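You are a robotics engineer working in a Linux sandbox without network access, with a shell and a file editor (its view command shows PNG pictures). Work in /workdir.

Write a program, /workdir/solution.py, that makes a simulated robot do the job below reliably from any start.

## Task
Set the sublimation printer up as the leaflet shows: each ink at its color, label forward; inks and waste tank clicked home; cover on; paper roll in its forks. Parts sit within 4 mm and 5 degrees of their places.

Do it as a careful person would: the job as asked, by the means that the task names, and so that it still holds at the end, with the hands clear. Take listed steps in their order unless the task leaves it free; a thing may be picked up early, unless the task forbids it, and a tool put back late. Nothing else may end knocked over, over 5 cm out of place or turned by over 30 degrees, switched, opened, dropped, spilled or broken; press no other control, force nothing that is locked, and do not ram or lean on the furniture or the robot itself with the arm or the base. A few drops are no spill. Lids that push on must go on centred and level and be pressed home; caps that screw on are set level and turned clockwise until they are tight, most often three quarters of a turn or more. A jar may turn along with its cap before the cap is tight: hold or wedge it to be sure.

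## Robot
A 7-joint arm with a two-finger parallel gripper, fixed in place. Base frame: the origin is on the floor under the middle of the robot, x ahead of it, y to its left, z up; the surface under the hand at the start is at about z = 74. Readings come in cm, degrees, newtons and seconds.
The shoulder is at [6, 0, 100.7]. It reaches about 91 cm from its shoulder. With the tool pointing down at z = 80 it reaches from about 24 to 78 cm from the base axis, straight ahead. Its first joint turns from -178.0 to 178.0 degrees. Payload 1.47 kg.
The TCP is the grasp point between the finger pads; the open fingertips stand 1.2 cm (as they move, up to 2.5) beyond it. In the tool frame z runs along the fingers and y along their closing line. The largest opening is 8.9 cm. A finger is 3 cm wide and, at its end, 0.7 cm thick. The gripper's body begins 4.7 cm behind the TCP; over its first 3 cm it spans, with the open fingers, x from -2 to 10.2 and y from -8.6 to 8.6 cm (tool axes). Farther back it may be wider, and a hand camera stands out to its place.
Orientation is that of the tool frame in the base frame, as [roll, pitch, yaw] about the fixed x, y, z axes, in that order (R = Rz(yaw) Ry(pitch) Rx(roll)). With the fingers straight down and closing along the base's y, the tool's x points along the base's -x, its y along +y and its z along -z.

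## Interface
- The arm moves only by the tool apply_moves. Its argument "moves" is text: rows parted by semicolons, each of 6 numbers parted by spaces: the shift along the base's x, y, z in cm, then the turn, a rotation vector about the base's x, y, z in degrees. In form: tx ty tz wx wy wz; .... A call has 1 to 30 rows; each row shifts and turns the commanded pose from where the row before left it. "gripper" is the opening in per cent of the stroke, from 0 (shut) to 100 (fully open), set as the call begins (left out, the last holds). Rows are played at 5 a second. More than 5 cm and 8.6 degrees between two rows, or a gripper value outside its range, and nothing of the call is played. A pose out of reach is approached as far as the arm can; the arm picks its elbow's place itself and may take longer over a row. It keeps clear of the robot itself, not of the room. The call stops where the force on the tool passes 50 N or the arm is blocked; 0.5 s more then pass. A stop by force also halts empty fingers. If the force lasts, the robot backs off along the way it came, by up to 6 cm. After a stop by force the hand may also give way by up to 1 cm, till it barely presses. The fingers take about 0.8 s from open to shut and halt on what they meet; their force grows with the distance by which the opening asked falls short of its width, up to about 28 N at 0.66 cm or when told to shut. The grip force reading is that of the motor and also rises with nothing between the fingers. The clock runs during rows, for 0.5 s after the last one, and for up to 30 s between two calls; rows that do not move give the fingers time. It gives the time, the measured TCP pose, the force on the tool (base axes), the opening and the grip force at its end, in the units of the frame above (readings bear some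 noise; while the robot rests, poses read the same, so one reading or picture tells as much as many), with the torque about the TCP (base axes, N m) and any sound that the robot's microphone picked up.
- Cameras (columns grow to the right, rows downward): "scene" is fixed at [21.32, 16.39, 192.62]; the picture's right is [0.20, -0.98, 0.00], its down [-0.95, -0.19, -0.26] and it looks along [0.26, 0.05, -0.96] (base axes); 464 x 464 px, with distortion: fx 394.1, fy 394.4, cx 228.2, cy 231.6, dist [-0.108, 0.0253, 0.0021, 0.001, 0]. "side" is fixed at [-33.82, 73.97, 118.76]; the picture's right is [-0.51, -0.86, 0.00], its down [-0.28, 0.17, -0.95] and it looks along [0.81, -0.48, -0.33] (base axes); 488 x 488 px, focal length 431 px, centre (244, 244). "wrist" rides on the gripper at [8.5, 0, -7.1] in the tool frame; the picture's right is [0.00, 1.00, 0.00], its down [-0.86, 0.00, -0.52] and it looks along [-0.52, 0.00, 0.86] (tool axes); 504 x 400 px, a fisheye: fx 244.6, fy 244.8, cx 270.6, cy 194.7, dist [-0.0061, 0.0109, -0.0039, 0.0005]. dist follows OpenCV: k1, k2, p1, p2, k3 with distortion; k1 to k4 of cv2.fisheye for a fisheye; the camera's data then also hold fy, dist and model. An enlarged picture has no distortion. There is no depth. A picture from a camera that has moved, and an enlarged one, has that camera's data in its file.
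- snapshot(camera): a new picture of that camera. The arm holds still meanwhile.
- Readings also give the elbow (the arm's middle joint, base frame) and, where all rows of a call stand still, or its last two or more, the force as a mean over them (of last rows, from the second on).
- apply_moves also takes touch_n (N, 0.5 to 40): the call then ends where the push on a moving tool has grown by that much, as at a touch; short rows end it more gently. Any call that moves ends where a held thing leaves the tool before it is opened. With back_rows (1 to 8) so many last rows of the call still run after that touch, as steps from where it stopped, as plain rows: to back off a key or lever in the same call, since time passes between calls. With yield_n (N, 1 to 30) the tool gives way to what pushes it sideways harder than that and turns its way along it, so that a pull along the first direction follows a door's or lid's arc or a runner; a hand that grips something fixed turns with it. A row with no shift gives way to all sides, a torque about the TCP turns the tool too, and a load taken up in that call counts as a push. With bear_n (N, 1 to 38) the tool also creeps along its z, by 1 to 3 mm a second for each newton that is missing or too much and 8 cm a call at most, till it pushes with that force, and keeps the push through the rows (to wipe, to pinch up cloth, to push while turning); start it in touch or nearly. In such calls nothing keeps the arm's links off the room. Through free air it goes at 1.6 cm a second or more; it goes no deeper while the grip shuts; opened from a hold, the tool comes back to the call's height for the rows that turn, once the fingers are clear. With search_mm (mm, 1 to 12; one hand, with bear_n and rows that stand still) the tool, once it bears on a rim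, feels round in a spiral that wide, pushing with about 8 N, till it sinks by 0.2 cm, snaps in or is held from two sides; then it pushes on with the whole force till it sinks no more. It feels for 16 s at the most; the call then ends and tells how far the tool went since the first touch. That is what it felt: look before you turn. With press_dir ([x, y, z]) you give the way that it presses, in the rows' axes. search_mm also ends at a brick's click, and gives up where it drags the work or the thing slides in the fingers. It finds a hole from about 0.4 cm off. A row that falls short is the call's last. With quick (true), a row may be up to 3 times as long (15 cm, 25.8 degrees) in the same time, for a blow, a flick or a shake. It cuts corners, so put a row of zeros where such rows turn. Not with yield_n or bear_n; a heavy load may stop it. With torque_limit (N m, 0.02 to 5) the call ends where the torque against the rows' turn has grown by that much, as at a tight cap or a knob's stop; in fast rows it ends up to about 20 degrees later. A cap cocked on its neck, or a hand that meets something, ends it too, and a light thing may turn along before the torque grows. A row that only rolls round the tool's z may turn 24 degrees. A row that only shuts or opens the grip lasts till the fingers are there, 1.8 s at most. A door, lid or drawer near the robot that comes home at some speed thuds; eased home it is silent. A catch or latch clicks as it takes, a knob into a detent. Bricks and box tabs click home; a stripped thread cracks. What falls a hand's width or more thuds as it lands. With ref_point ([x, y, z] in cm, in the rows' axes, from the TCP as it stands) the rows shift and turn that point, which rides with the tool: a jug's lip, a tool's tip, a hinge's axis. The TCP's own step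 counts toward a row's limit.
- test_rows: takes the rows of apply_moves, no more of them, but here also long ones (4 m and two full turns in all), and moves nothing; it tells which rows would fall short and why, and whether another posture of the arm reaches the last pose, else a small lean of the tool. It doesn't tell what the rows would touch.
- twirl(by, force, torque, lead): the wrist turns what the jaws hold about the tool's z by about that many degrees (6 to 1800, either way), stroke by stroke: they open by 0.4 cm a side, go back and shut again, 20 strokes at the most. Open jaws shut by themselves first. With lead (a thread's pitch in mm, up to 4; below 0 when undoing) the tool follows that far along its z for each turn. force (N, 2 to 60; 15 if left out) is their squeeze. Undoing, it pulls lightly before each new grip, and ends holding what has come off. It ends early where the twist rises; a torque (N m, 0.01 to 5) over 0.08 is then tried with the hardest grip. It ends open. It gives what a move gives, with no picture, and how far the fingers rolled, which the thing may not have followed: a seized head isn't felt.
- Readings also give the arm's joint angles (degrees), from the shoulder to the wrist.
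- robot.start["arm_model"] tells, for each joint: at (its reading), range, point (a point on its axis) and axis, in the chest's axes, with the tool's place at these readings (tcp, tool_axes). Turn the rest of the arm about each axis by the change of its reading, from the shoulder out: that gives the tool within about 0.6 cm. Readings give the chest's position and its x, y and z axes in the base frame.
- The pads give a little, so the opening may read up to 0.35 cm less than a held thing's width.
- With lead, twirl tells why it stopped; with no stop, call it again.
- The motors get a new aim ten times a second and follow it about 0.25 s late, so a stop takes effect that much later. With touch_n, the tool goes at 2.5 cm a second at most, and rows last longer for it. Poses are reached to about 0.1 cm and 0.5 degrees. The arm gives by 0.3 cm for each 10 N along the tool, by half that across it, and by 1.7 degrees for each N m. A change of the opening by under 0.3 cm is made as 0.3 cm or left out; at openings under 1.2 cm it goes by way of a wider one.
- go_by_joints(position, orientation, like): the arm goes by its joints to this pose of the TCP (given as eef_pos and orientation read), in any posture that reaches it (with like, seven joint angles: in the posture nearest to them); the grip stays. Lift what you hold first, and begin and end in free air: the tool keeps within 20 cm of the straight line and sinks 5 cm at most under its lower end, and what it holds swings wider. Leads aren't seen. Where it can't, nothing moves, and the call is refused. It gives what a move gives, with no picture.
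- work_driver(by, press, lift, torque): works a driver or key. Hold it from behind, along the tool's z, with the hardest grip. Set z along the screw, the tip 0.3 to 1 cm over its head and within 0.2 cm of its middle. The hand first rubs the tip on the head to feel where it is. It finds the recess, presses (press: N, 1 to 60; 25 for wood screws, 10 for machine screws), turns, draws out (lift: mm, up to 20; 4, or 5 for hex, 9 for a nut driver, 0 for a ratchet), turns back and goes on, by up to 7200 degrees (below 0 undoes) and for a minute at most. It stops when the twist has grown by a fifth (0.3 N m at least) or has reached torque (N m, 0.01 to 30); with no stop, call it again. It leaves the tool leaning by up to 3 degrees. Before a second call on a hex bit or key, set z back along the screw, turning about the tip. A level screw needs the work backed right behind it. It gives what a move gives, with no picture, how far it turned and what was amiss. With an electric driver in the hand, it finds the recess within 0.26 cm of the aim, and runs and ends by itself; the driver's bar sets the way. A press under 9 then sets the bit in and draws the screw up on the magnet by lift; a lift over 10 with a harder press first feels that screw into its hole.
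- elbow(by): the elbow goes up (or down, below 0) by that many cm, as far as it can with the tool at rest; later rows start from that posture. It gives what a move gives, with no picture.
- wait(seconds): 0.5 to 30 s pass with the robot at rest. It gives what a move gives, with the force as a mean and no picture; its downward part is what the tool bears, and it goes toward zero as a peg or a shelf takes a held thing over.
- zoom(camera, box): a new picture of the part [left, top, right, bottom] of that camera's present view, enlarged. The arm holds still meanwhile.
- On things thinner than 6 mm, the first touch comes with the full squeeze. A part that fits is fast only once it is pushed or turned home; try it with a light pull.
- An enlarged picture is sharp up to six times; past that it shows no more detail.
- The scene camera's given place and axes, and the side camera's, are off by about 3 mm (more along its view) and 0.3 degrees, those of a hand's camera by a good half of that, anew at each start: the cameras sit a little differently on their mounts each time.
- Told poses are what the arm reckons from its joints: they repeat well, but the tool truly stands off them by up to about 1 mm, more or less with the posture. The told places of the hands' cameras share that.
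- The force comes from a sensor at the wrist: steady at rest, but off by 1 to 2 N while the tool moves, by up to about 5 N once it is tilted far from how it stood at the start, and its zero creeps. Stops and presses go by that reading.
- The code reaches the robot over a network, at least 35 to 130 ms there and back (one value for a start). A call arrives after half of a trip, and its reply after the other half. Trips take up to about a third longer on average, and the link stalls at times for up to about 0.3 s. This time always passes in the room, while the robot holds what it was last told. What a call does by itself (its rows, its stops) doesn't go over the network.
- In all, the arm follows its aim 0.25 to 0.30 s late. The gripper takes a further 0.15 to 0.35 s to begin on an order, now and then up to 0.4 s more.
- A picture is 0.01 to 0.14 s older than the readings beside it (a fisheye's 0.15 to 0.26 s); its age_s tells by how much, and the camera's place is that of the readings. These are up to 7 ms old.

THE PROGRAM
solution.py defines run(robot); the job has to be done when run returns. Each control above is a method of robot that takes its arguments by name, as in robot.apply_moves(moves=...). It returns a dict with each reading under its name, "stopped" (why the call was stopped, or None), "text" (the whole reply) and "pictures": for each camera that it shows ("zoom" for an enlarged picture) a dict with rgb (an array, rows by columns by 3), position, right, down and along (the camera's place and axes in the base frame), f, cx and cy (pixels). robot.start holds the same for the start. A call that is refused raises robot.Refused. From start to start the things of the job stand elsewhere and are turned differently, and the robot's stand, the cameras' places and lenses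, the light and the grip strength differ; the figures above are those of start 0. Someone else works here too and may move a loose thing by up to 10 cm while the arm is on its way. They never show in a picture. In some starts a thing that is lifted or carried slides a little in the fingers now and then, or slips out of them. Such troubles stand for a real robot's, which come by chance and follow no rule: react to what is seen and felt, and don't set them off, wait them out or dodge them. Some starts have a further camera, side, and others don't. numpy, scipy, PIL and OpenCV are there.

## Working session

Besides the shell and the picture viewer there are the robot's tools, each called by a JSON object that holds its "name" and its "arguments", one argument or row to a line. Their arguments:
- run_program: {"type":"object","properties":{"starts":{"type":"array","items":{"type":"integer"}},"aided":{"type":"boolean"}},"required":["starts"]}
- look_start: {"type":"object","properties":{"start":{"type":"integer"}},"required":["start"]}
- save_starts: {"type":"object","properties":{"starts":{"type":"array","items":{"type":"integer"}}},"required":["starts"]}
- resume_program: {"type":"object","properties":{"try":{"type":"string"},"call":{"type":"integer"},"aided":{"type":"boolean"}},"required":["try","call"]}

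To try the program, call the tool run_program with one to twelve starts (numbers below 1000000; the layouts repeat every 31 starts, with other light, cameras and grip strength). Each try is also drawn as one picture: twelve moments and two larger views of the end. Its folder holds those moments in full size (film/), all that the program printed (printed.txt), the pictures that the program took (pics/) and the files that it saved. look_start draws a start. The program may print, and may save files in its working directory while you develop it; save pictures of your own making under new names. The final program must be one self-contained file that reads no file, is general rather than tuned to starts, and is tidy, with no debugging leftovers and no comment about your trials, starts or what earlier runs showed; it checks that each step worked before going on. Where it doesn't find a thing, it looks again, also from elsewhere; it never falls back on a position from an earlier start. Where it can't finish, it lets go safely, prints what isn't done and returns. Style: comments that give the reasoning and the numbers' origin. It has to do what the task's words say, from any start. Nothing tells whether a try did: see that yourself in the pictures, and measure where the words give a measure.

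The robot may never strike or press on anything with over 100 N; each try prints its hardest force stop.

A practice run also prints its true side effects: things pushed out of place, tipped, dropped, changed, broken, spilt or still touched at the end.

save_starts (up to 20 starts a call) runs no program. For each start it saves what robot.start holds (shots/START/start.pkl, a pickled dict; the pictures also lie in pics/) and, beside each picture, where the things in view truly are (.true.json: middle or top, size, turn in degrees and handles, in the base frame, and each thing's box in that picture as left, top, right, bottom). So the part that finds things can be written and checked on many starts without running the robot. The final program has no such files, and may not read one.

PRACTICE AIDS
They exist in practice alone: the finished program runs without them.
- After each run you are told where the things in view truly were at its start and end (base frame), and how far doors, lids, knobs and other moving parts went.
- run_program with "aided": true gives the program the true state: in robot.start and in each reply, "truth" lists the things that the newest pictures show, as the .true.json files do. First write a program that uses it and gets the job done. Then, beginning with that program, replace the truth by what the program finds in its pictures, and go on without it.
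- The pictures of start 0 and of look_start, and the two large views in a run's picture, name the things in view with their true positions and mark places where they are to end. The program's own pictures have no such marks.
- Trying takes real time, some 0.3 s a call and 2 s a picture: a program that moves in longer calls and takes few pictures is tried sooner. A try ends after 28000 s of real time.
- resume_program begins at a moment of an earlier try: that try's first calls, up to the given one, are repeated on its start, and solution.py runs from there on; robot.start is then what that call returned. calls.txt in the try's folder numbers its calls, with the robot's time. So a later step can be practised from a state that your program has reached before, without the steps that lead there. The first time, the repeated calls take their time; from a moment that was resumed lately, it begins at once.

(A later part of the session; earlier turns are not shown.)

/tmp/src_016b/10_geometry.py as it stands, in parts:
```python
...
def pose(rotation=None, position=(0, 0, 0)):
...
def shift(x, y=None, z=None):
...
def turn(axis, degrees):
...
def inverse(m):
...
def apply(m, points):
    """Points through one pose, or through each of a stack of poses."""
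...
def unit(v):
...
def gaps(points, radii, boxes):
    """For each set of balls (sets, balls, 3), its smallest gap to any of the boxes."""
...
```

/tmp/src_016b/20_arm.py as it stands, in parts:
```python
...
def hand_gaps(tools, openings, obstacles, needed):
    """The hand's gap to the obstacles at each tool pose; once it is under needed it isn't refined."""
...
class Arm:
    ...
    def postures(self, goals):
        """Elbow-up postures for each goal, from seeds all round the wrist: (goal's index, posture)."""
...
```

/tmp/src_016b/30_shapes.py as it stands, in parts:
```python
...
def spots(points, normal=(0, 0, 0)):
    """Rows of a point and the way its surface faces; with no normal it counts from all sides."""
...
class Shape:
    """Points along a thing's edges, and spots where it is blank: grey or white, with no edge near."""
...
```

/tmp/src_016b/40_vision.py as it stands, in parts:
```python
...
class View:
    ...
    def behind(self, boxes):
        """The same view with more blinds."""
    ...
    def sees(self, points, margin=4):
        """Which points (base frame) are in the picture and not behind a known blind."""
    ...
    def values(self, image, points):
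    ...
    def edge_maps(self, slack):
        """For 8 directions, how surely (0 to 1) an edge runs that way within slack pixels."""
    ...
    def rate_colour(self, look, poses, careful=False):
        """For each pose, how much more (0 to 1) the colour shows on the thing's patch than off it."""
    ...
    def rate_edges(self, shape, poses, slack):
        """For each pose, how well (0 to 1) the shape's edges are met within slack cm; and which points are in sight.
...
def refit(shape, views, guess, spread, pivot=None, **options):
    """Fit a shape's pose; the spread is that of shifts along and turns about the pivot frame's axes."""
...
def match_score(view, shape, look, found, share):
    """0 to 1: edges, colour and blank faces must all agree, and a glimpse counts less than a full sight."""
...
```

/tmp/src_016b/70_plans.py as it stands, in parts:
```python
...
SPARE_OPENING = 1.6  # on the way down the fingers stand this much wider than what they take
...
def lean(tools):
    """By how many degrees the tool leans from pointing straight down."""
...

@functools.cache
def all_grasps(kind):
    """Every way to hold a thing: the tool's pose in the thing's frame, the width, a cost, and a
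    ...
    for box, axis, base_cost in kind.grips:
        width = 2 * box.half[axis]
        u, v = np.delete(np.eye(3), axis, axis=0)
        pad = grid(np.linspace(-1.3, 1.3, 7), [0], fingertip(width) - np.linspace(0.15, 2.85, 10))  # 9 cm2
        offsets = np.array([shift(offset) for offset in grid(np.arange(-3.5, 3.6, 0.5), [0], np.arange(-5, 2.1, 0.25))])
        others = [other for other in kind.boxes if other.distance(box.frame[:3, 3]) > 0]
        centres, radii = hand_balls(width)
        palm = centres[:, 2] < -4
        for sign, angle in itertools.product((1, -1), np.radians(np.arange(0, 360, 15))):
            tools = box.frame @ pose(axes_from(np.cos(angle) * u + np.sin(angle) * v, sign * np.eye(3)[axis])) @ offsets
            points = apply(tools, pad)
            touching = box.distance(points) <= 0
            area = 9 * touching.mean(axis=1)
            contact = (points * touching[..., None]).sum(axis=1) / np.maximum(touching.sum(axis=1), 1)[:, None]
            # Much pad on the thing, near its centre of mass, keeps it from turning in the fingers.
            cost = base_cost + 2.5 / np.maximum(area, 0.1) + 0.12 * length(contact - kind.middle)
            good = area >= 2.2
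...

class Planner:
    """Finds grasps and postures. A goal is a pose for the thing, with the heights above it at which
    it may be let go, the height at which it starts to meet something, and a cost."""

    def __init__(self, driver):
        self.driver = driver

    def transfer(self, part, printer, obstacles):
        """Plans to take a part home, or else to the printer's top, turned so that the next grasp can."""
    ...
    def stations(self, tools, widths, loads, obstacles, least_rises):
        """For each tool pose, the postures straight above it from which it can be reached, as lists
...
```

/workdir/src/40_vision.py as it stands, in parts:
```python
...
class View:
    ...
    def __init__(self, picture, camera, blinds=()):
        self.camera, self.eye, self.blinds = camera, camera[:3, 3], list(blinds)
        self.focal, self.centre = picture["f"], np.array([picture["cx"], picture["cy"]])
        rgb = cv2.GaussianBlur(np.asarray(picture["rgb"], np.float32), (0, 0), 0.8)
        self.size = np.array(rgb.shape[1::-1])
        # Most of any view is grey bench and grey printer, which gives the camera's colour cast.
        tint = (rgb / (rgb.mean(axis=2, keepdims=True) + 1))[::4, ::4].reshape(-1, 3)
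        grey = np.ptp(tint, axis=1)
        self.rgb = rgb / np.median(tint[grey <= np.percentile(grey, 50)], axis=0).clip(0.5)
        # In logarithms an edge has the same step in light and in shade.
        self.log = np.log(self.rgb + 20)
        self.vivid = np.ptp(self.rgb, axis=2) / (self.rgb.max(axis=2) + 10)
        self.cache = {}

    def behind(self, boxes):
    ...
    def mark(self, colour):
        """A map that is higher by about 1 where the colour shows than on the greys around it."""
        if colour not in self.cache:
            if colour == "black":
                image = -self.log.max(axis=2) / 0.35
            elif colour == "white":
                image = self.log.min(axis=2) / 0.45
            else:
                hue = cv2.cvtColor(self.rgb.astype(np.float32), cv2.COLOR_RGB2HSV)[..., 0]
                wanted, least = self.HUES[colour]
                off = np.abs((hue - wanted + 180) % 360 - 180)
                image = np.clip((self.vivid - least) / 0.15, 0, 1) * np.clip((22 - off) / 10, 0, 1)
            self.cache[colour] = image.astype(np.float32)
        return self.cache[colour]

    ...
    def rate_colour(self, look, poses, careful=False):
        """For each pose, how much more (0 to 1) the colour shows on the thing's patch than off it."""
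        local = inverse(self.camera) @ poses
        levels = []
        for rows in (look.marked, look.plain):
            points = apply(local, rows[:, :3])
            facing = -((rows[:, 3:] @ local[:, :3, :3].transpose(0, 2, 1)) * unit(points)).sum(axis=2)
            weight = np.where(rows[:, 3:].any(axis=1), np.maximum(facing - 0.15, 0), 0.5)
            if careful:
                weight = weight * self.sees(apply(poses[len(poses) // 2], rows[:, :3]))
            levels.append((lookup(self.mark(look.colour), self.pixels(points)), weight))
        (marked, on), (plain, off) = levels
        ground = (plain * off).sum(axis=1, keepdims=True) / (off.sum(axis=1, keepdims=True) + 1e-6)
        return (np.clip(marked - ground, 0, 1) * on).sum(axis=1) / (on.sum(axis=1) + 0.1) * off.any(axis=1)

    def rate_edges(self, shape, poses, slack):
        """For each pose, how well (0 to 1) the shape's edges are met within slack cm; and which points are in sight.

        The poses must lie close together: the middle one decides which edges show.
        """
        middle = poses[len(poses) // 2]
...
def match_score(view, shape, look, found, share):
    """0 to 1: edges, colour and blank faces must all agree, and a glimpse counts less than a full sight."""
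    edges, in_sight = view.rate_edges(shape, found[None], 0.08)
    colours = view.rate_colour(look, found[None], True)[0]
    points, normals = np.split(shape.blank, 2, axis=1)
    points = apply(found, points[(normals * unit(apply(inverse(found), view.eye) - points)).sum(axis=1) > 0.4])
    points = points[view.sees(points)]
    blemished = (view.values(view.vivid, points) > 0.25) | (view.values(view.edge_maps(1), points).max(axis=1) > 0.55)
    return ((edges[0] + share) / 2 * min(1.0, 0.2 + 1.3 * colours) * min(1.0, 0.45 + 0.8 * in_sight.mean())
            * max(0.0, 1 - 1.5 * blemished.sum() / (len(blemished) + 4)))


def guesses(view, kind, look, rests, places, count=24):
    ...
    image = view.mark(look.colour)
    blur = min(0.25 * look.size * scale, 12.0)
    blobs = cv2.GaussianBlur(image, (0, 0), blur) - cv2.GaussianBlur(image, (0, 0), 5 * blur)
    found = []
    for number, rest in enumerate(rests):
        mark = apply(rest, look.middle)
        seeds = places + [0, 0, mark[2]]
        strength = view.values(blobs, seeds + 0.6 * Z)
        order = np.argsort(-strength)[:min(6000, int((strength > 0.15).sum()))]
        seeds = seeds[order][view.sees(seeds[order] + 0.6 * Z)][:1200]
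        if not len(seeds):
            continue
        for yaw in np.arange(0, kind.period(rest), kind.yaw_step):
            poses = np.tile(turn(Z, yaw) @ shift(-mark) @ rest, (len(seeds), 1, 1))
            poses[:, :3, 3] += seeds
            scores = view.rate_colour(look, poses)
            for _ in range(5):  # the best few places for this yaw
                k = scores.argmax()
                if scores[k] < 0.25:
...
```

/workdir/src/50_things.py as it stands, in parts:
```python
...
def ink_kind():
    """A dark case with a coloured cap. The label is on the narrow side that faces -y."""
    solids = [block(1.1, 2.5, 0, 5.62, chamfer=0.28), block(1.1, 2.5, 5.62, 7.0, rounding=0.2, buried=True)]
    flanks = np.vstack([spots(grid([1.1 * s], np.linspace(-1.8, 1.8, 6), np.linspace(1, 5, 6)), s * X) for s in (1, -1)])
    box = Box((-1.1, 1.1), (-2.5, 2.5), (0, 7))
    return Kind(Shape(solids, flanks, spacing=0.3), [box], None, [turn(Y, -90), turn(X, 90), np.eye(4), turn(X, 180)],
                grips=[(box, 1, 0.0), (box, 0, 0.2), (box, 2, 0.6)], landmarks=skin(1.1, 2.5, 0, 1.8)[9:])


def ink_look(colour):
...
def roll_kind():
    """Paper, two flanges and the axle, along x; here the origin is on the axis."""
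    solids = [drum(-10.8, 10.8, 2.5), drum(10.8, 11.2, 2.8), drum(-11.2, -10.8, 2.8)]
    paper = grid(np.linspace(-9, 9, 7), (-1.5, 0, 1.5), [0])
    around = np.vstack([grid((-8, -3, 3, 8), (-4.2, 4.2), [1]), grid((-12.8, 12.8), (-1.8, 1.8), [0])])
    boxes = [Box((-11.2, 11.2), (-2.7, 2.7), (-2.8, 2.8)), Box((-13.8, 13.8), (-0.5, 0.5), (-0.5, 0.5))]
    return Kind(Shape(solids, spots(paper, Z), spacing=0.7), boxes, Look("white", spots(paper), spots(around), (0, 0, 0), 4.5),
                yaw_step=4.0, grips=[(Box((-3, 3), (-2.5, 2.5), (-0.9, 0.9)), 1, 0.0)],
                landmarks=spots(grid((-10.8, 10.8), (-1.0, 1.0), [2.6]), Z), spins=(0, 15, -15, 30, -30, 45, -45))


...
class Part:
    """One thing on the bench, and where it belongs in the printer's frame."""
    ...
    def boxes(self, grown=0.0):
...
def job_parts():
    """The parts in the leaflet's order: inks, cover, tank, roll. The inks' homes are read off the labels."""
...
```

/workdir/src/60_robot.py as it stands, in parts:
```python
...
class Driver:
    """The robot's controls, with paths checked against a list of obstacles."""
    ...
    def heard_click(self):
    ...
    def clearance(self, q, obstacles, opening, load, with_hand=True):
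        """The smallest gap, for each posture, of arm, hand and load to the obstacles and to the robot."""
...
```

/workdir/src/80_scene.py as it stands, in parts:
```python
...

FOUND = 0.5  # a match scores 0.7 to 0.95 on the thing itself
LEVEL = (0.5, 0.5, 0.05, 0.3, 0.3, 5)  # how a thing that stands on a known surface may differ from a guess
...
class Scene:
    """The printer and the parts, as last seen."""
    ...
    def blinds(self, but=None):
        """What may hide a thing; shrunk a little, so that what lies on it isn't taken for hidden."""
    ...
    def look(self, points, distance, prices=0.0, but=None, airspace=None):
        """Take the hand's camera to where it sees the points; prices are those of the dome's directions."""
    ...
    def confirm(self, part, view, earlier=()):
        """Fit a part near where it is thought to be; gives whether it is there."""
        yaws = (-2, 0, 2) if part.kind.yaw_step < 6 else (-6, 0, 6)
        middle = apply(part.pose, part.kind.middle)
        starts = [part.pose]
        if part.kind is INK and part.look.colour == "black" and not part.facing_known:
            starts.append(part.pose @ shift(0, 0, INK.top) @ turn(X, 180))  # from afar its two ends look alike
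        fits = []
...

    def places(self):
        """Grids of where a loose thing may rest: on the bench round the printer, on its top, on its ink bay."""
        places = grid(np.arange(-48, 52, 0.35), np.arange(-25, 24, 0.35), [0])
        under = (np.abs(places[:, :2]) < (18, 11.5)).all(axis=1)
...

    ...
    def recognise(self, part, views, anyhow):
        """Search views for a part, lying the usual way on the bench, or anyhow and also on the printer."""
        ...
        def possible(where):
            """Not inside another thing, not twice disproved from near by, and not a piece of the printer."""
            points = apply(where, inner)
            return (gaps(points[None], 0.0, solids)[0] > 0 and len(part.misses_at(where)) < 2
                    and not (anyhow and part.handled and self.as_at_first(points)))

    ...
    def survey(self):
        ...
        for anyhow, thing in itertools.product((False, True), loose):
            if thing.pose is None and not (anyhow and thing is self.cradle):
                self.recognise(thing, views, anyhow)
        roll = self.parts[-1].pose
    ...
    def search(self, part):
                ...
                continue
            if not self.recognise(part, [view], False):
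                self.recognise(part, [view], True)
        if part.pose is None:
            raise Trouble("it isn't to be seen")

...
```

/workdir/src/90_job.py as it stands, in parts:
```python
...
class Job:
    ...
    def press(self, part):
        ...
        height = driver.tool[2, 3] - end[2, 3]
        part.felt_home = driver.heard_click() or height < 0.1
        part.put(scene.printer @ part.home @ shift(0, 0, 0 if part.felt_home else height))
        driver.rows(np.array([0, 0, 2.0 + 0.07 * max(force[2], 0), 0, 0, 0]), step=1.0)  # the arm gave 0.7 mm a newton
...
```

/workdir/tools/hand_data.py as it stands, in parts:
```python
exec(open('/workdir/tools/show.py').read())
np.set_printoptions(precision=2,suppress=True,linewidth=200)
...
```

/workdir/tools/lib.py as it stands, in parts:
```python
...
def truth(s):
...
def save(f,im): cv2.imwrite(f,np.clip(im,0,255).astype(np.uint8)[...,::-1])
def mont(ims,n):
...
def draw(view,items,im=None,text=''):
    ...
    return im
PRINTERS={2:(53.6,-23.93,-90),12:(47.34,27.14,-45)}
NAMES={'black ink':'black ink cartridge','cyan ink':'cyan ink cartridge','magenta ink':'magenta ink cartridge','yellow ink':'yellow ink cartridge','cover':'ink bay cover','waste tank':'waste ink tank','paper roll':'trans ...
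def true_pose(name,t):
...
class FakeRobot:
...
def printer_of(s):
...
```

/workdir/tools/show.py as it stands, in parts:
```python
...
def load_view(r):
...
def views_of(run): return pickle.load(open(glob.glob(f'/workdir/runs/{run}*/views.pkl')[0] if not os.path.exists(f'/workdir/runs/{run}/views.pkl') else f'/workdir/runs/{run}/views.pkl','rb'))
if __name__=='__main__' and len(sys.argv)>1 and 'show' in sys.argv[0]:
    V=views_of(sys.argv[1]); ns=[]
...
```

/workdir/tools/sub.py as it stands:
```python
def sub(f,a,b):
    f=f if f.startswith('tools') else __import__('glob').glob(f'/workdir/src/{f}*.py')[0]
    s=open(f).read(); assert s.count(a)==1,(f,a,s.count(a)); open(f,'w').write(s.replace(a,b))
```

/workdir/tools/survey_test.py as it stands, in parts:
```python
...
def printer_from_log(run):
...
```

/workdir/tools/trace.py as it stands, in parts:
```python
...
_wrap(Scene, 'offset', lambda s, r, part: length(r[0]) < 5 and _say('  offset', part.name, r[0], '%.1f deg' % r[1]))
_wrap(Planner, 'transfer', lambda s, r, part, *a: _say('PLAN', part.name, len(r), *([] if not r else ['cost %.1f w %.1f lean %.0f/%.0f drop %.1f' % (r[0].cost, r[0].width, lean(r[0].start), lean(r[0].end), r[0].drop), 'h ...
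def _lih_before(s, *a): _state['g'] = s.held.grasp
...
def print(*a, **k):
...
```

```bash
cd /workdir && cat > /tmp/g.py <<'EOF'
exec(open('/workdir/tools/show.py').read().split("if __name__")[0])
np.set_printoptions(precision=2,suppress=True,linewidth=200)
import re
rows=[]
for run in sorted(glob.glob('runs/01[67]*')):
    V=views_of(run.split('/')[1])
    for n,r in enumerate(V):
        if r['f']>1500 and r['camera'][2,3]>150: continue
        ms=[m for m in r['marks'] if m[0]=='INK' and m[1]!='held']
        if not ms or r['camera'][2,3]>150: continue
        k,name,sc,P=max(ms,key=lambda m:m[2])
        v=load_view(r); look=ink_look(name.split()[0])
        F,share=refit(INK.shape,[v],P,LOOSE)
        pts,nor=np.split(INK.shape.blank,2,axis=1); pts=apply(P,pts[(nor*unit(apply(inverse(P),v.eye)-pts)).sum(1)>0.4]); pts=pts[pts[:,2]>85.5 if P[2,2]>.9 and P[2,3]<86 else slice(None)]; pts=pts[v.sees(pts)]
        if not len(pts): continue
        viv=v.values(v.vivid,pts); ch=v.values(np.ptp(v.rgb,axis=2),pts)/np.median(v.rgb); e=v.values(v.edge_maps(1),pts).max(1)
        if sc<0.75 or (viv>.25).mean()>.1 or (e>.55).mean()>.1: print(run[5:],n,name[:4],'sc %.2f share %.2f'%(sc,share),'n',len(pts),'viv %.2f'%(viv>.25).mean(),'chroma p50/90',np.percentile(ch,(50,90)),'edge %.2f'%(e>.55).mean(),'up' if P[2,2]>.9 else '')
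EOF
python /tmp/g.py 2>&1 | head -90
```

```text
016_start10 38 yell sc 0.60 share 0.74 n 12 viv 0.00 chroma p50/90 [0.02 0.02] edge 0.25 up
016_start2 11 blac sc 0.55 share 0.98 n 36 viv 0.00 chroma p50/90 [0.02 0.02] edge 0.00 
016_start3 11 blac sc 0.73 share 0.94 n 36 viv 0.00 chroma p50/90 [0.02 0.03] edge 0.00 
016_start7 11 blac sc 0.71 share 0.83 n 36 viv 0.00 chroma p50/90 [0.02 0.03] edge 0.00 
016_start7 35 cyan sc 0.75 share 0.99 n 36 viv 0.00 chroma p50/90 [0.02 0.03] edge 0.00 
016_start7 61 yell sc 0.73 share 0.99 n 36 viv 0.00 chroma p50/90 [0.02 0.03] edge 0.00 
017_start26 11 blac sc 0.16 share 0.44 n 36 viv 0.50 chroma p50/90 [0.16 1.09] edge 0.17 
017_start26 62 blac sc 0.18 share 0.46 n 36 viv 0.44 chroma p50/90 [0.16 0.19] edge 0.00 
017_start26 78 blac sc 0.39 share 0.49 n 36 viv 0.17 chroma p50/90 [0.09 0.11] edge 0.00 
017_start6 78 blac sc 0.39 share 0.75 n 36 viv 0.61 chroma p50/90 [0.51 0.92] edge 0.31 
017_start6 86 blac sc 0.16 share 0.31 n 36 viv 0.06 chroma p50/90 [0.02 0.05] edge 0.14 
017_start6 94 blac sc 0.27 share 0.52 n 24 viv 0.04 chroma p50/90 [0.03 0.06] edge 0.17 up
017_start6 102 blac sc 0.48 share 0.57 n 8 viv 0.00 chroma p50/90 [0.02 0.02] edge 0.00 
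017_start7 11 blac sc 0.72 share 0.79 n 36 viv 0.00 chroma p50/90 [0.02 0.03] edge 0.00 
017_start7 42 mage sc 0.74 share 0.99 n 36 viv 0.00 chroma p50/90 [0.02 0.03] edge 0.00 
017_start7 88 mage sc 0.08 share 0.86 n 12 viv 1.00 chroma p50/90 [1.23 1.26] edge 0.00 up
017_start8 71 cyan sc 0.06 share 0.29 n 36 viv 0.00 chroma p50/90 [0.01 0.02] edge 0.08 
017_start8 177 cyan sc 0.08 share 0.29 n 36 viv 0.00 chroma p50/90 [0.01 0.02] edge 0.14 
017_start8 204 cyan sc 0.08 share 0.26 n 36 viv 0.00 chroma p50/90 [0.01 0.02] edge 0.17 
017_start8 258 cyan sc 0.05 share 0.19 n 36 viv 0.00 chroma p50/90 [0.01 0.02] edge 0.11 
```

```bash
cd /workdir && cat tools/survey_test.py && cat > /tmp/f.py <<'EOF'
exec(open('/workdir/tools/lib.py').read())
np.set_printoptions(precision=1,suppress=True)
R={}
PRINTERS.update({13:(51.08,24.26,-45),26:(48.28,-18.99,-90)})
for s in range(31):
    P=printer_of(s)
    if P is None: continue
    th=truth(s)
    for k,n in NAMES.items():
        if n in th: R.setdefault('ink' if k.endswith(' ink') else k,[]).append(apply(inverse(P),th[n]['centre'])[:2])
for k,v in R.items(): v=np.array(v); print(k,v.min(0),v.max(0))
EOF
python /tmp/f.py; grep -h "^\[[0-9]*\] printer \[" runs/017*15/log.txt
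```

```text
"""offline survey on saved runs: survey_test.py run..."""
exec(open('/workdir/tools/show.py').read())
import re
np.set_printoptions(precision=2,suppress=True,linewidth=200)
def printer_from_log(run):
    l=[l for l in open(f'/workdir/runs/{run}/log.txt') if '] printer [' in l][0]
    return nudge(np.array(l.split('printer [')[1].split(']')[0].split(),float))
old=Scene.match; log=[]
def m(s,part,view,*a,**k):
    r=old(s,part,view,*a,**k); log.append((part.name,r)); return r
Scene.match=m
for run in sys.argv[1:]:
    s=int(run.split('start')[1]); V=views_of(run); th=truth(s); P=printer_from_log(run)
    k=[i for i,r in enumerate(V) if r['camera'][2,3]>150 and r['marks'] and r['marks'][0][0]=='PRINTER'][1]
    views=[load_view(r) for r in V[k+1:k+7]]
    sc=Scene(Driver(FakeRobot(s%31))); sc.printer=P; t=time.time(); txt=''
    loose=sorted(sc.parts+[sc.cradle],key=lambda t:(t.look.colour=='black',t.kind is INK))
    for p in loose:
        log.clear(); sc.recognise(p,views,False)
        if NAMES[p.name] not in th: continue
        T=true_pose(p.name,th[NAMES[p.name]]); mid=lambda Q:apply(Q,p.kind.middle)
        good=[r[0] for n,r in log if r[1] is not None and length(mid(r[1])-mid(T))<2]; bad=[r[0] for n,r in log if r[1] is not None and length(mid(r[1])-mid(T))>=2]
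        flip=p.pose is not None and p.kind is INK and p.pose[:3,2]@T[:3,2]<0.9
        txt+=f" {p.name[:3]} {max(good,default=0):.2f}/{max(bad,default=0):.2f}{'F' if flip else ''}"
    ghost=Part('ghost',INK,look=sc.parts[0].look); log.clear(); sc.recognise(ghost,views,True)
    top=sorted(log,key=lambda e:-e[1][0])[:2]
    print(s,txt,'| ghost',[(round(r[0],2),apply(inverse(P)@r[1],INK.middle).round().tolist()) for n,r in top],f'{time.time()-t:.0f}s',flush=True)
ink [-43.3 -20.7] [ 8.3 19.4]
cover [-38.8 -10.9] [-24.8  19.7]
waste tank [ -3.9 -18.2] [45.  17.6]
paper roll [23.4 -7.2] [45.  11.4]
cradle [32.8 -7.2] [36.9 -5.9]
[19] printer [ 47.55  34.8   74.06   0.04   0.05 -45.2 ] mount [-0.1  -0.24 -0.17  0.07  0.03  0.06] ['black ink', 'cyan ink', 'magenta ink', 'yellow ink']
```

```bash
cd /workdir && sed -i 's/^PRINTERS={2:/PRINTERS={13:(51.08,24.26,-45),15:(47.55,34.8,-45),26:(48.28,-18.99,-90),2:/' tools/lib.py && cat > /tmp/e7.py <<'EOF'
exec(open('tools/sub.py').read())
sub('40','''        (marked, on), (plain, off) = levels
        ground = (plain * off).sum(axis=1, keepdims=True) / (off.sum(axis=1, keepdims=True) + 1e-6)
        return (np.clip(marked - ground, 0, 1) * on).sum(axis=1) / (on.sum(axis=1) + 0.1) * off.any(axis=1)
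''','''        (marked, on), (plain, off) = levels

        def mean(values, weight):
            return (values * weight).sum(axis=1, keepdims=True) / (weight.sum(axis=1, keepdims=True) + 1e-6)

        # The patch must stand out all over and to all sides; the rim of some larger dark thing does only half.
        return np.minimum(mean(np.clip(marked - mean(plain, off), 0, 1), on),
                          mean(np.clip(mean(marked, on) - plain, 0, 1), off))[:, 0]
''')
sub('40','-self.log.max(axis=2) / 0.35','-self.log.max(axis=2) / 0.28')
sub('40','''        order = np.argsort(-strength)[:min(6000, int((strength > 0.15).sum()))]
        seeds = seeds[order][view.sees(seeds[order] + 0.6 * Z)][:1200]
''','''        order = np.argsort(-strength)[:min(9000, int((strength > 0.12).sum()))]
        seeds = seeds[order][view.sees(seeds[order] + 0.6 * Z)][:3000]
''')
sub('40','''    points = points[view.sees(points)]
    blemished = (view.values(view.vivid, points) > 0.25) | (view.values(view.edge_maps(1), points).max(axis=1) > 0.55)
''','''    for aside in np.vstack([view.camera[:3, :2].T, -view.camera[:3, :2].T]):  # well clear of whatever stands near
        points = points[view.sees(points + 0.6 * aside)]
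    blemished = (view.values(view.gaudy, points) > 0.4) | (view.values(view.edge_maps(1), points).max(axis=1) > 0.55)
''')
sub('40','''        self.cache = {}
''','''        self.gaudy = np.ptp(self.rgb, axis=2) / np.median(self.rgb)  # low where a dark face only mirrors a colour
        self.cache = {}
''')
sub('80','np.arange(-25, 24, 0.35)','np.arange(-23, 24, 0.35)')
sub('80','''            """Not inside another thing, not twice disproved from near by, and not a piece of the printer."""
            points = apply(where, inner)
            return (gaps(points[None], 0.0, solids)[0] > 0 and''','''            """Not inside another thing, not twice disproved from near by, and not a piece of the printer."""
            points = apply(where, inner)
            return (gaps(points[None], 0.0, solids)[0] > 0 and''')
sub('80','''            if thing.pose is None and not (anyhow and thing is self.cradle):
''','''            if thing.pose is None and (thing.handled or not anyhow):
''')
sub('80','''        if part.kind is INK and part.look.colour == "black" and not part.facing_known:
''','''        if part.kind is INK and part.look.colour == "black" and not part.facing_known and part.pose[2, 2] < 0.5:
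''')
sub('50','[turn(Y, -90), turn(X, 90), np.eye(4), turn(X, 180)],\n                grips=[(box, 1','[turn(Y, -90), turn(X, 90), np.eye(4)],\n                grips=[(box, 1')
EOF
python /tmp/e7.py; R=$(ls runs | grep -E "^01[567]"); (python tools/survey_test.py $(echo "$R" | awk 'NR%2') > /tmp/t1.txt 2>&1 & python tools/survey_test.py $(echo "$R" | awk 'NR%2==0') > /tmp/t2.txt 2>&1; wait); cat /tmp/t1.txt /tmp/t2.txt
```

```text
1  was 0.75/0.00 pap 0.90/0.30 cra 0.20/0.25 cya 0.80/0.00 mag 0.74/0.00 yel 0.84/0.00 cov 0.89/0.16 bla 0.83/0.13 | ghost [(np.float64(0.63), [-19.0, -6.0, 2.0]), (np.float64(0.55), [-46.0, 13.0, 3.0])] 31s
4  was 0.84/0.00 pap 0.87/0.29 cya 0.64/0.00 mag 0.89/0.00 yel 0.81/0.00 cov 0.93/0.21 bla 0.90/0.13 | ghost [(np.float64(0.51), [11.0, -13.0, 4.0]), (np.float64(0.49), [22.0, -6.0, 4.0])] 30s
10  was 0.83/0.00 pap 0.88/0.28 cya 0.89/0.07 mag 0.91/0.00 yel 0.89/0.00 cov 0.82/0.00 bla 0.97/0.26F | ghost [(np.float64(0.76), [19.0, -5.0, 3.0]), (np.float64(0.76), [19.0, 3.0, 3.0])] 27s
13  was 0.76/0.00 pap 0.67/0.31 cya 0.98/0.00 mag 0.82/0.00 yel 0.88/0.00 cov 0.94/0.17 bla 0.87/0.28 | ghost [(np.float64(0.48), [31.0, -16.0, 3.0]), (np.float64(0.46), [-27.0, 1.0, 4.0])] 28s
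3  was 0.89/0.00 pap 0.54/0.25 cya 0.86/0.00 mag 0.82/0.00 yel 0.87/0.00 cov 0.84/0.20 bla 0.92/0.24 | ghost [(np.float64(0.45), [-2.0, -13.0, 4.0]), (np.float64(0.42), [-10.0, -12.0, 4.0])] 30s
0  was 0.73/0.00 pap 0.86/0.52 cya 0.76/0.06 mag 0.74/0.00 yel 0.82/0.00 cov 0.84/0.16 bla 0.86/0.18 | ghost [(np.float64(0.58), [5.0, -13.0, 2.0]), (np.float64(0.46), [3.0, -13.0, 3.0])] 31s
26  was 0.89/0.00 pap 0.87/0.29 cya 0.85/0.00 mag 0.77/0.00 yel 0.89/0.00 cov 0.88/0.19 bla 0.65/0.38 | ghost [(np.float64(0.52), [-6.0, -13.0, 2.0]), (np.float64(0.48), [-23.0, -1.0, 4.0])] 30s
7  was 0.69/0.00 pap 0.73/0.21 cya 0.92/0.00 mag 0.93/0.00 yel 0.85/0.00 cov 0.86/0.00 bla 0.86/0.36 | ghost [(np.float64(0.62), [20.0, -3.0, 3.0]), (np.float64(0.56), [20.0, 7.0, 3.0])] 29s
10  was 0.84/0.00 pap 0.89/0.29 cya 0.89/0.07 mag 0.91/0.00 yel 0.88/0.00 cov 0.82/0.00 bla 0.97/0.26F | ghost [(np.float64(0.76), [19.0, -5.0, 2.0]), (np.float64(0.74), [19.0, 3.0, 3.0])] 30s
9  was 0.86/0.00 pap 0.70/0.31 cya 0.73/0.00 mag 0.74/0.00 yel 0.90/0.00 cov 0.86/0.13 bla 0.88/0.17 | ghost [(np.float64(0.52), [-19.0, 3.0, 4.0]), (np.float64(0.49), [12.0, -13.0, 3.0])] 29s
11  was 0.75/0.00 pap 0.73/0.29 cya 0.81/0.00 mag 0.82/0.00 yel 0.88/0.00 cov 0.90/0.00 bla 0.92/0.25 | ghost [(np.float64(0.71), [-11.0, -13.0, 3.0]), (np.float64(0.64), [-12.0, -13.0, 4.0])] 28s
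2  was 0.85/0.00 pap 0.91/0.37 cya 0.81/0.00 mag 0.90/0.00 yel 0.92/0.00 cov 0.87/0.00 bla 0.91/0.33 | ghost [(np.float64(0.48), [-33.0, -5.0, 4.0]), (np.float64(0.44), [-11.0, -19.0, 4.0])] 29s
7  was 0.66/0.00 pap 0.73/0.20 cya 0.92/0.04 mag 0.93/0.00 yel 0.87/0.00 cov 0.86/0.00 bla 0.87/0.36 | ghost [(np.float64(0.63), [20.0, -3.0, 3.0]), (np.float64(0.6), [20.0, 6.0, 3.0])] 29s
15  was 0.78/0.00 pap 0.63/0.38 cya 0.85/0.00 mag 0.87/0.00 yel 0.82/0.00 cov 0.88/0.18 bla 0.93/0.26 | ghost [(np.float64(0.54), [-34.0, -14.0, 3.0]), (np.float64(0.47), [-31.0, -4.0, 3.0])] 32s
6  was 0.71/0.00 pap 0.59/0.33 cya 0.88/0.00 mag 0.82/0.22 yel 0.77/0.00 cov 0.89/0.00 bla 0.91/0.20 | ghost [(np.float64(0.67), [-19.0, -5.0, 3.0]), (np.float64(0.63), [-46.0, 25.0, 2.0])] 32s
8  was 0.85/0.00 pap 0.86/0.32 cya 0.89/0.00 mag 0.57/0.00 yel 0.83/0.00 cov 0.92/0.22 bla 0.88/0.22 | ghost [(np.float64(0.64), [-19.0, -5.0, 3.0]), (np.float64(0.63), [-46.0, 20.0, 3.0])] 30s
```

```bash
cd /workdir && cat > /tmp/g.py <<'EOF'
exec(open('/workdir/tools/survey_test.py').read().split('for run in sys.argv')[0])
ims=[]
for run,name in (('016_start3','paper roll'),('017_start6','paper roll'),('017_start15','paper roll'),('017_start8','magenta ink'),('015_start4','cyan ink'),('017_start26','black ink')):
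    s=int(run.split('start')[1]); V=views_of(run); P=printer_from_log(run)
    k=[i for i,r in enumerate(V) if r['camera'][2,3]>150 and r['marks'] and r['marks'][0][0]=='PRINTER'][1]
    views=[load_view(r) for r in V[k+1:k+7]]
    sc=Scene(Driver(FakeRobot(s%31))); sc.printer=P; p=[p for p in sc.parts if p.name==name][0]
    best=(0,)
    for v in views:
        log.clear(); sc.recognise(p,[v],False)
        if log and log[0][1][0]>best[0]: best=(log[0][1][0],log[0][1][1],v)
    score,F,v=best; v=v.behind(sc.blinds(p)); sh=p.kind.shape
    e,ins=v.rate_edges(sh,F[None],0.08); print(run,'%.2f'%score,'edges',e,'share %.2f'%refit(sh,[v],F,LEVEL)[1],'insight %.2f'%ins.mean(),'col',v.rate_colour(p.look,F[None],True), 'noblem %.2f'%match_score(v,sh,p.look,F,refit(sh,[v],F,LEVEL)[1]))
    ims.append(draw(v,[(sh,F,(0,255,0))]))
save('/tmp/a.png',mont(ims,3))
EOF
python /tmp/g.py
```

```text
016_start3 0.54 edges [0.88] share 0.81 insight 0.63 col [0.94] noblem 0.54
017_start6 0.59 edges [0.81] share 0.88 insight 1.00 col [1.] noblem 0.59
017_start15 0.63 edges [0.81] share 0.84 insight 0.92 col [0.87] noblem 0.63
017_start8 0.57 edges [0.68] share 0.45 insight 1.00 col [0.98] noblem 0.56
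015_start4 0.64 edges [0.74] share 0.58 insight 1.00 col [1.] noblem 0.66
017_start26 0.65 edges [0.66] share 0.80 insight 1.00 col [0.63] noblem 0.73
```

View /tmp/a.png

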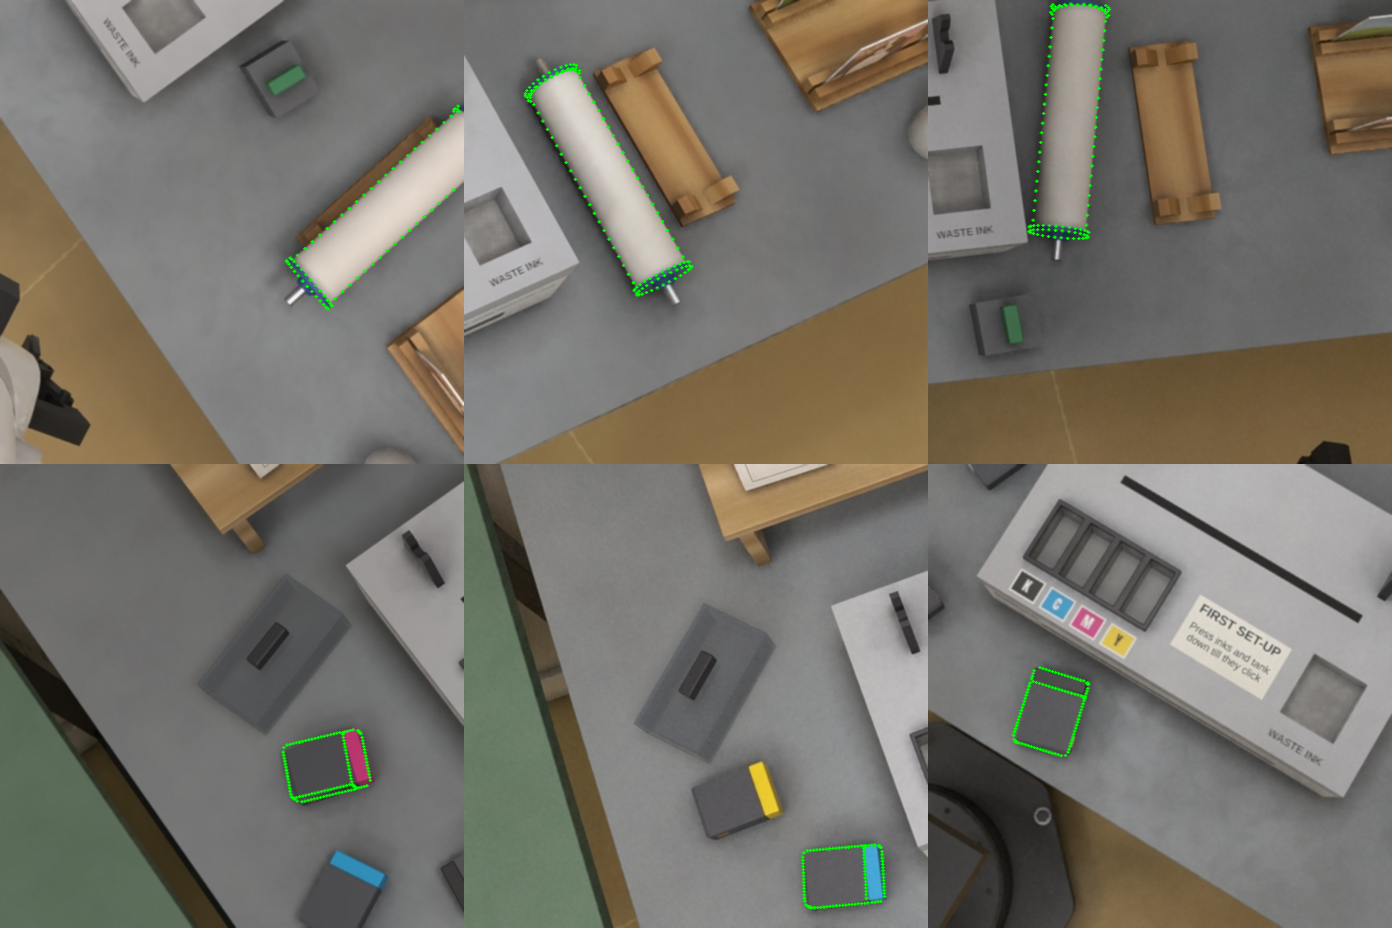

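```bash
cd /workdir && cat > /tmp/e8.py <<'EOF'
exec(open('tools/sub.py').read())
sub('50','Shape(solids, spots(paper, Z), spacing=0.7)','Shape(solids, spots(paper[paper[:, 1] == 0], Z), spacing=0.7)')
sub('80','FOUND = 0.5  #','FOUND = 0.45  #')
sub('80','''            if not self.recognise(part, [view], False):
                self.recognise(part, [view], True)
        if part.pose is None:
''','''            if not self.recognise(part, [view], False) and (part.handled or part.setbacks):
                self.recognise(part, [view], True)
        if part.pose is None:
            part.misses = []  # a place may have been ruled out wrongly
''')
sub('90','''        part.felt_home = driver.heard_click() or height < 0.1
''','''        part.done = driver.heard_click() and height < 0.5
        part.felt_home = part.done or height < 0.1  # with no click, it must also be seen to be home
''')
EOF
python /tmp/e8.py; cat > /tmp/p.py <<'EOF'
exec(open('/workdir/tools/lib.py').read())
np.set_printoptions(precision=1,suppress=True,linewidth=200)
def setup(s,name):
    th=truth(s); P=printer_of(s); d=Driver(FakeRobot(s)); pl=Planner(d)
    parts=job_parts(); cr=Part('cradle',CRADLE)
    for i in range(4): parts[i].home=shift(SLOT_XS[i],ROW_Y,7.6)
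    for p in parts+[cr]: p.pose=true_pose(p.name,th[NAMES[p.name]]) if NAMES[p.name] in th else None
    for p in parts:
        if p.name==name: break
        p.pose=P@p.home
    obs=[b.at(P) for b in PRINTER_BOXES+KEEP_OUT]+[b for o in parts+[cr] if o is not p for b in o.boxes()]
    return d,pl,P,p,obs,parts+[cr]
if __name__=='__main__' and len(sys.argv)>1:
  for s,name in ((11,'magenta ink'),(5,'magenta ink'),(25,'yellow ink'),(5,'paper roll')):
    d,pl,P,p,obs,parts=setup(s,name)
    print('==',s,name,'base in printer frame',apply(inverse(P),d.arm.shoulder))
    for o in parts:
        if o.pose is not None: print('   ',o.name,apply(inverse(P)@o.pose,o.kind.middle),(inverse(P)@o.pose)[:3,2 if o.kind is INK else 0])
    tools,widths,costs,fam=all_grasps(p.kind)
    for spin in p.kind.spins:
      st=p.pose@spin@tools
      for w in np.unique(widths):
        left=np.flatnonzero((widths==w)&(lean(st)<STEEPEST)); room=hand_gaps(st[left],[w,w+SPARE_OPENING],obs,-9); ok=left[room>=.25]
        print(' w',w,'n',len(left),'best room %.2f'%room.max(initial=-9),'free',len(ok))
        for f in np.unique(fam[ok]):
            m=ok[fam[ok]==f]; idx,q=d.arm.postures(st[m]); c=d.clearance(q,obs,5.0,None,with_hand=False)
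            print('     fam',f,len(m),'z',(inverse(P)@st[m[0]])[:3,2],'x',(inverse(P)@st[m[0]])[:3,0],'reach',len(set(idx)),'clear',(c>1).sum(),'max %.1f'%c.max(initial=-9),q[c.argmax()] if len(q) else '')
EOF
python /tmp/p.py 1
```

```text
== 11 magenta ink base in printer frame [-19.7 -54.1  26.7]
    black ink [-13.8  -5.2  11.1] [0. 0. 1.]
    cyan ink [-10.8  -5.2  11.1] [0. 0. 1.]
    magenta ink [-12.7 -17.3   1.1] [-0.2 -1.   0. ]
    yellow ink [-38.7  -6.6   1.1] [-0.8 -0.6  0. ]
    cover [-34.    6.2   2.1] [1. 0. 0.]
    waste tank [ 19.2 -17.3   2. ] [ 1.  -0.3  0. ]
    paper roll [29.1  3.6  3.7] [-0.  1.  0.]
 w 2.2 n 0 best room -9.00 free 0
 w 5.0 n 3240 best room 1.34 free 231
     fam 12 2 z [-0.  -0.3 -1. ] x [-0.2 -1.   0.3] reach 2 clear 5 max 3.4 [ 92.3  17.1 -56.6 140.9  19.3  46.7 163.6]
     fam 13 42 z [-0. -0. -1.] x [-0.2 -1.   0. ] reach 42 clear 107 max 12.6 [ -54.8   21.2   83.1  151.2  -41.2   33.1 -151.9]
     fam 14 38 z [ 0.   0.3 -1. ] x [-0.2 -1.  -0.3] reach 38 clear 96 max 11.3 [ -50.4   19.    71.9  154.1  -70.3   14.4 -129.8]
     fam 15 23 z [ 0.1  0.5 -0.9] x [-0.1 -0.9 -0.5] reach 23 clear 37 max 10.8 [ -48.1   25.1   68.   149.9 -127.2   14.4  -78.9]
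     fam 16 17 z [ 0.1  0.7 -0.7] x [-0.1 -0.7 -0.7] reach 0 clear 0 max -9.0 
     fam 17 21 z [ 0.1  0.9 -0.5] x [-0.1 -0.5 -0.9] reach 0 clear 0 max -9.0 
     fam 38 27 z [ 0.   0.3 -1. ] x [0.2 1.  0.3] reach 25 clear 32 max 11.2 [116.8 -34.  -96.3 155.  -81.9  28.6  55.5]
     fam 39 23 z [ 0.1  0.5 -0.9] x [0.1 0.9 0.5] reach 23 clear 62 max 11.9 [ -49.8   26.6   69.2  150.2 -126.2   15.5   98.9]
     fam 40 17 z [ 0.1  0.7 -0.7] x [0.1 0.7 0.7] reach 0 clear 0 max -9.0 
     fam 41 21 z [ 0.1  0.9 -0.5] x [0.1 0.5 0.9] reach 0 clear 0 max -9.0 
 w 7.0 n 2386 best room -1.01 free 0
== 5 magenta ink base in printer frame [-19.8 -64.1  26.7]
    black ink [-13.8  -5.2  11.1] [0. 0. 1.]
    cyan ink [-10.8  -5.2  11.1] [0. 0. 1.]
    magenta ink [-10.4  17.7   1.1] [-0.1  1.   0. ]
    yellow ink [-24.5 -14.5   1.1] [-0.7  0.7  0. ]
    cover [-34.    2.2   2.1] [0.2 1.  0. ]
    waste tank [ 11.7 -18.    2. ] [ 0.9 -0.5  0. ]
    paper roll [23.4  0.4  2.8] [ 0.1 -1.   0. ]
 w 2.2 n 0 best room -9.00 free 0
 w 5.0 n 3240 best room 0.12 free 0
 w 7.0 n 2386 best room -3.05 free 0
== 25 yellow ink base in printer frame [ -4.  -47.3  26.7]
    black ink [-13.8  -5.2  11.1] [0. 0. 1.]
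    cyan ink [-10.8  -5.2  11.1] [0. 0. 1.]
    magenta ink [-7.8 -5.2 11.1] [0. 0. 1.]
    yellow ink [ 2.3 16.7  1.1] [-0.4  0.9  0. ]
    cover [-38.8   5.6   2.1] [-0.7 -0.7  0. ]
    waste tank [24.8 -4.5  2. ] [-1.  -0.2  0. ]
    paper roll [39.  -4.8  3.7] [0.3 1.  0. ]
 w 2.2 n 0 best room -9.00 free 0
 w 5.0 n 3240 best room -0.10 free 0
 w 7.0 n 2386 best room -2.64 free 0
== 5 paper roll base in printer frame [-19.8 -64.1  26.7]
    black ink [-13.8  -5.2  11.1] [0. 0. 1.]
    cyan ink [-10.8  -5.2  11.1] [0. 0. 1.]
    magenta ink [-7.8 -5.2 11.1] [0. 0. 1.]
    yellow ink [-4.8 -5.2 11.1] [0. 0. 1.]
    cover [-9.3 -5.2 12.9] [1. 0. 0.]
    waste tank [12.5 -5.2  9.5] [1. 0. 0.]
    paper roll [23.4  0.4  2.8] [ 0.1 -1.   0. ]
 w 5.0 n 554 best room -2.17 free 0
 w 5.0 n 554 best room -3.41 free 0
 w 5.0 n 554 best room -0.55 free 0
 w 5.0 n 554 best room -4.61 free 0
 w 5.0 n 554 best room 0.26 free 4
     fam 18 1 z [-0.5  0.2 -0.8] x [0.1 1.  0.2] reach 0 clear 0 max -9.0 
     fam 20 1 z [-0.5 -0.3 -0.8] x [-0.2  1.  -0.2] reach 0 clear 0 max -9.0 
     fam 42 1 z [-0.5  0.2 -0.8] x [-0.1 -1.  -0.2] reach 0 clear 0 max -9.0 
     fam 44 1 z [-0.5 -0.3 -0.8] x [ 0.2 -1.   0.2] reach 0 clear 0 max -9.0 
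 w 5.0 n 554 best room -4.36 free 0
 w 5.0 n 554 best room -0.47 free 0
```

```bash
cd /workdir && cat > /tmp/p2.py <<'EOF'
sys_argv=__import__('sys').argv; del sys_argv[1:]
exec(open('/tmp/p.py').read())
src=open('/workdir/src/70_plans.py').read(); a=src.index('@functools.cache'); b=src.index('class Planner')
exec(src[a:b].replace('np.arange(0, 360, 15)','np.arange(0, 360, 5)'))
for s,name in ((5,'magenta ink'),(25,'yellow ink')):
    d,pl,P,p,obs,parts=setup(s,name)
    tools,widths,costs,fam=all_grasps(p.kind); st=p.pose@tools; w=5.0
    left=np.flatnonzero((widths==w)&(lean(st)<50)); room=hand_gaps(st[left],[w,w+SPARE_OPENING],obs,-0.5)
    print('==',s)
    for f in np.unique(fam[left]):
        m=fam[left]==f; k=left[m][room[m].argmax()]
        if room[m].max()>-0.5:
            T=inverse(P)@st[k]; idx,q=d.arm.postures(st[k][None]); c=d.clearance(q,obs,5.0,None,with_hand=False)
            per=[hand_gaps(st[k][None],[w,w+1.6],[o],-9)[0] for o in obs]
            print(f,'room %.2f'%room[m].max(),'cost %.1f'%costs[k],'pos',T[:3,3],'z',T[:3,2].round(2).tolist(),'x',T[:3,0],'reach',len(q),c.max(initial=-9).round(1),[(i,round(x,2)) for i,x in enumerate(per) if x<1])
d,pl,P,p,obs,parts=setup(11,'magenta ink')
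EOF
python /tmp/p2.py; grep -h -A12 "PLAN paper" runs/017_start0/log.txt | cut -c1-150
```

```text
== 5
110 room 0.05 cost 1.2 pos [-10.3  17.    3.7] z [0.01, -0.09, -1.0] x [ 0.1 -1.   0.1] reach 0 -9.0 [(0, np.float64(0.05)), (2, np.float64(0.35)), (8, np.float64(0.66)), (9, np.float64(0.32))]
111 room 0.20 cost 1.3 pos [-10.2  15.1   3.3] z [0.01, -0.17, -0.98] x [ 0.1 -1.   0.2] reach 0 -9.0 [(0, np.float64(0.42)), (2, np.float64(0.42)), (4, np.float64(0.84)), (8, np.float64(0.2))]
112 room 0.12 cost 1.4 pos [-10.2  14.6   3. ] z [0.02, -0.26, -0.97] x [ 0.1 -1.   0.3] reach 0 -9.0 [(0, np.float64(0.67)), (2, np.float64(0.4)), (4, np.float64(0.37)), (8, np.float64(0.12)), (9, np.float64(0.86))]
== 25
110 room 0.05 cost 1.2 pos [ 2.6 16.   3.7] z [0.03, -0.08, -1.0] x [ 0.4 -0.9  0.1] reach 2 4.0 [(0, np.float64(0.05)), (8, np.float64(0.66))]
111 room 0.07 cost 1.3 pos [ 2.9 15.2  3.7] z [0.06, -0.16, -0.98] x [ 0.4 -0.9  0.2] reach 1 3.5 [(0, np.float64(0.51)), (8, np.float64(0.07))]
112 room -0.10 cost 0.9 pos [ 3.  14.7  3. ] z [0.09, -0.24, -0.97] x [ 0.3 -0.9  0.3] reach 1 2.4 [(0, np.float64(-0.1)), (4, np.float64(0.36)), (8, np.float64(-0.1)), (9, np.float64(0.68))]
113 room -0.49 cost 1.3 pos [ 3.2 14.5  3.3] z [0.12, -0.32, -0.94] x [ 0.3 -0.9  0.3] reach 1 1.6 [(0, np.float64(-0.49)), (4, np.float64(0.63)), (8, np.float64(-0.29)), (9, np.float64(0.26))]
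[701] PLAN paper roll 266 cost 1.7 w 5.0 lean 33/15 drop 0.0 home [-16.  32.  11.  96.  30.  65. 125.] [24. 24.  5. 86. 13. 75. 70.]
[711]   match paper roll v53 loose 0.73 [26.62 -5.17  2.79 -1.76 -0.19 81.37]
[723] SET_DOWN 
[730]   in hand v54 [0. 0. 0. 0. 0. 0.] w 4.96
[739]     apply_moves z 89.95 F [ 1.1 -0.7 -2.2] w 4.96  stopped in row 18: the force on the tool
[743] ADVANCE paper roll
[748]   match paper roll v55 loose 0.82 [  -0.06    7.21   14.19   -0.21   -0.16 -179.81]
[748]   offset paper roll [-0.06 -0.01 -0.01] 0.3 deg
[748] ADVANCE cover
[751]   match cover v56 loose 0.88 [  -9.56   -5.05   10.44   -1.15   -0.03 -179.63]
[751]   offset cover [-0.24  0.12 -0.26] 1.2 deg
[751] TAKE cover
[751] PLAN cover 47 cost 1.3 w 1.3 lean 1/0 drop 0.0 home [ 44.  -7.   1. 122.   0.  64.  89.] [ 43.  -7.   1. 121.   0.  65.  89.]
```

```bash
cd /workdir && cat > /tmp/p3.py <<'EOF'
sys_argv=__import__('sys').argv; del sys_argv[1:]
exec(open('/tmp/p.py').read())
d,pl,P,p,obs,parts=setup(11,'magenta ink')
print(d.arm.limits.T)
tools,widths,costs,fam=all_grasps(p.kind); st=p.pose@tools; w=5.0
left=np.flatnonzero((widths==w)&(lean(st)<STEEPEST)); room=hand_gaps(st[left],[w,w+SPARE_OPENING],obs,.25); ok=left[room>=.25]
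for f in np.unique(fam[ok]):
    m=ok[fam[ok]==f]; m=m[np.argsort(costs[m])][:3]
    loads=[apply(inverse(tools[k]),p.kind.surface) for k in m]
    S=pl.stations(st[m],widths[m]+1.6,loads,obs,[7.0]*len(m)); print(f,[len(x) for x in S],[x[0] for x in S if x][:1])
o=Planner.finish
def fin(s,kind,ways,obstacles):
    r=o(s,kind,ways,obstacles)
    if ways and ways[0].goal.entry==0: print('finish',len(ways),len(r))
    return r
Planner.finish=fin
o2=Planner.pickings
def pk(s,kind,grasps,where,goals,obstacles):
    r=o2(s,kind,grasps,where,goals,obstacles)
    if where is p.pose: print('pickings',len(goals),[(round(g.cost,1),(inverse(P)@g.pose)[:3,2].round(1).tolist()) for g in goals],len(r))
    return r
Planner.pickings=pk
pl.transfer(p,P,obs)
EOF
python /tmp/p3.py
```

```text
[[-168. -109. -168.   33. -140.    6. -168.]
 [ 168.  111.  168.  174.  140.  171.  168.]]
12 [0, 0] []
13 [0, 0, 0] []
14 [0, 0, 0] []
15 [0, 0, 0] []
16 [0, 0, 0] []
17 [0, 0, 0] []
38 [0, 0, 0] []
39 [0, 0, 0] []
40 [0, 0, 0] []
41 [0, 0, 0] []
pickings 1 [(0.0, [0.0, 0.0, 1.0])] 0
finish 59 59
pickings 10 [(np.float64(3.3), [0.9, -0.5, 0.0]), (np.float64(3.3), [0.9, -0.5, 0.0]), (np.float64(3.4), [0.5, -0.9, 0.0]), (np.float64(3.4), [1.0, -0.0, 0.0]), (np.float64(3.4), [0.5, -0.9, 0.0]), (np.float64(3.5), [-0.9, 0.5, 0.0]), (np.float64(3.5), [-1.0, -0.0, 0.0]), (np.float64(3.5), [-1.0, -0.0, 0.0]), (np.float64(3.5), [-0.9, -0.5, 0.0]), (np.float64(3.6), [-0.9, -0.5, 0.0])] 0
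pickings 10 [(np.float64(4.2), [0.9, -0.5, 0.0]), (np.float64(4.3), [0.5, -0.9, 0.0]), (np.float64(4.4), [0.5, -0.9, 0.0]), (np.float64(4.4), [-1.0, 0.0, 0.0]), (np.float64(4.5), [0.9, -0.5, 0.0]), (np.float64(4.8), [-1.0, 0.0, 0.0]), (np.float64(4.8), [-0.9, -0.5, 0.0]), (np.float64(4.9), [-0.9, -0.5, 0.0]), (np.float64(4.9), [-0.0, -1.0, 0.0]), (np.float64(5.0), [-0.0, -1.0, 0.0])] 0
finish 8 2
pickings 10 [(np.float64(1.3), [0.0, 0.0, 1.0]), (np.float64(1.4), [0.0, 0.0, 1.0]), (np.float64(1.4), [0.0, 0.0, 1.0]), (np.float64(1.5), [0.0, 0.0, 1.0]), (np.float64(1.5), [0.0, 0.0, 1.0]), (np.float64(1.5), [0.0, 0.0, 1.0]), (np.float64(1.5), [0.0, 0.0, 1.0]), (np.float64(1.6), [0.0, 0.0, 1.0]), (np.float64(1.6), [0.0, 0.0, 1.0]), (np.float64(1.6), [0.0, 0.0, 1.0])] 0
```

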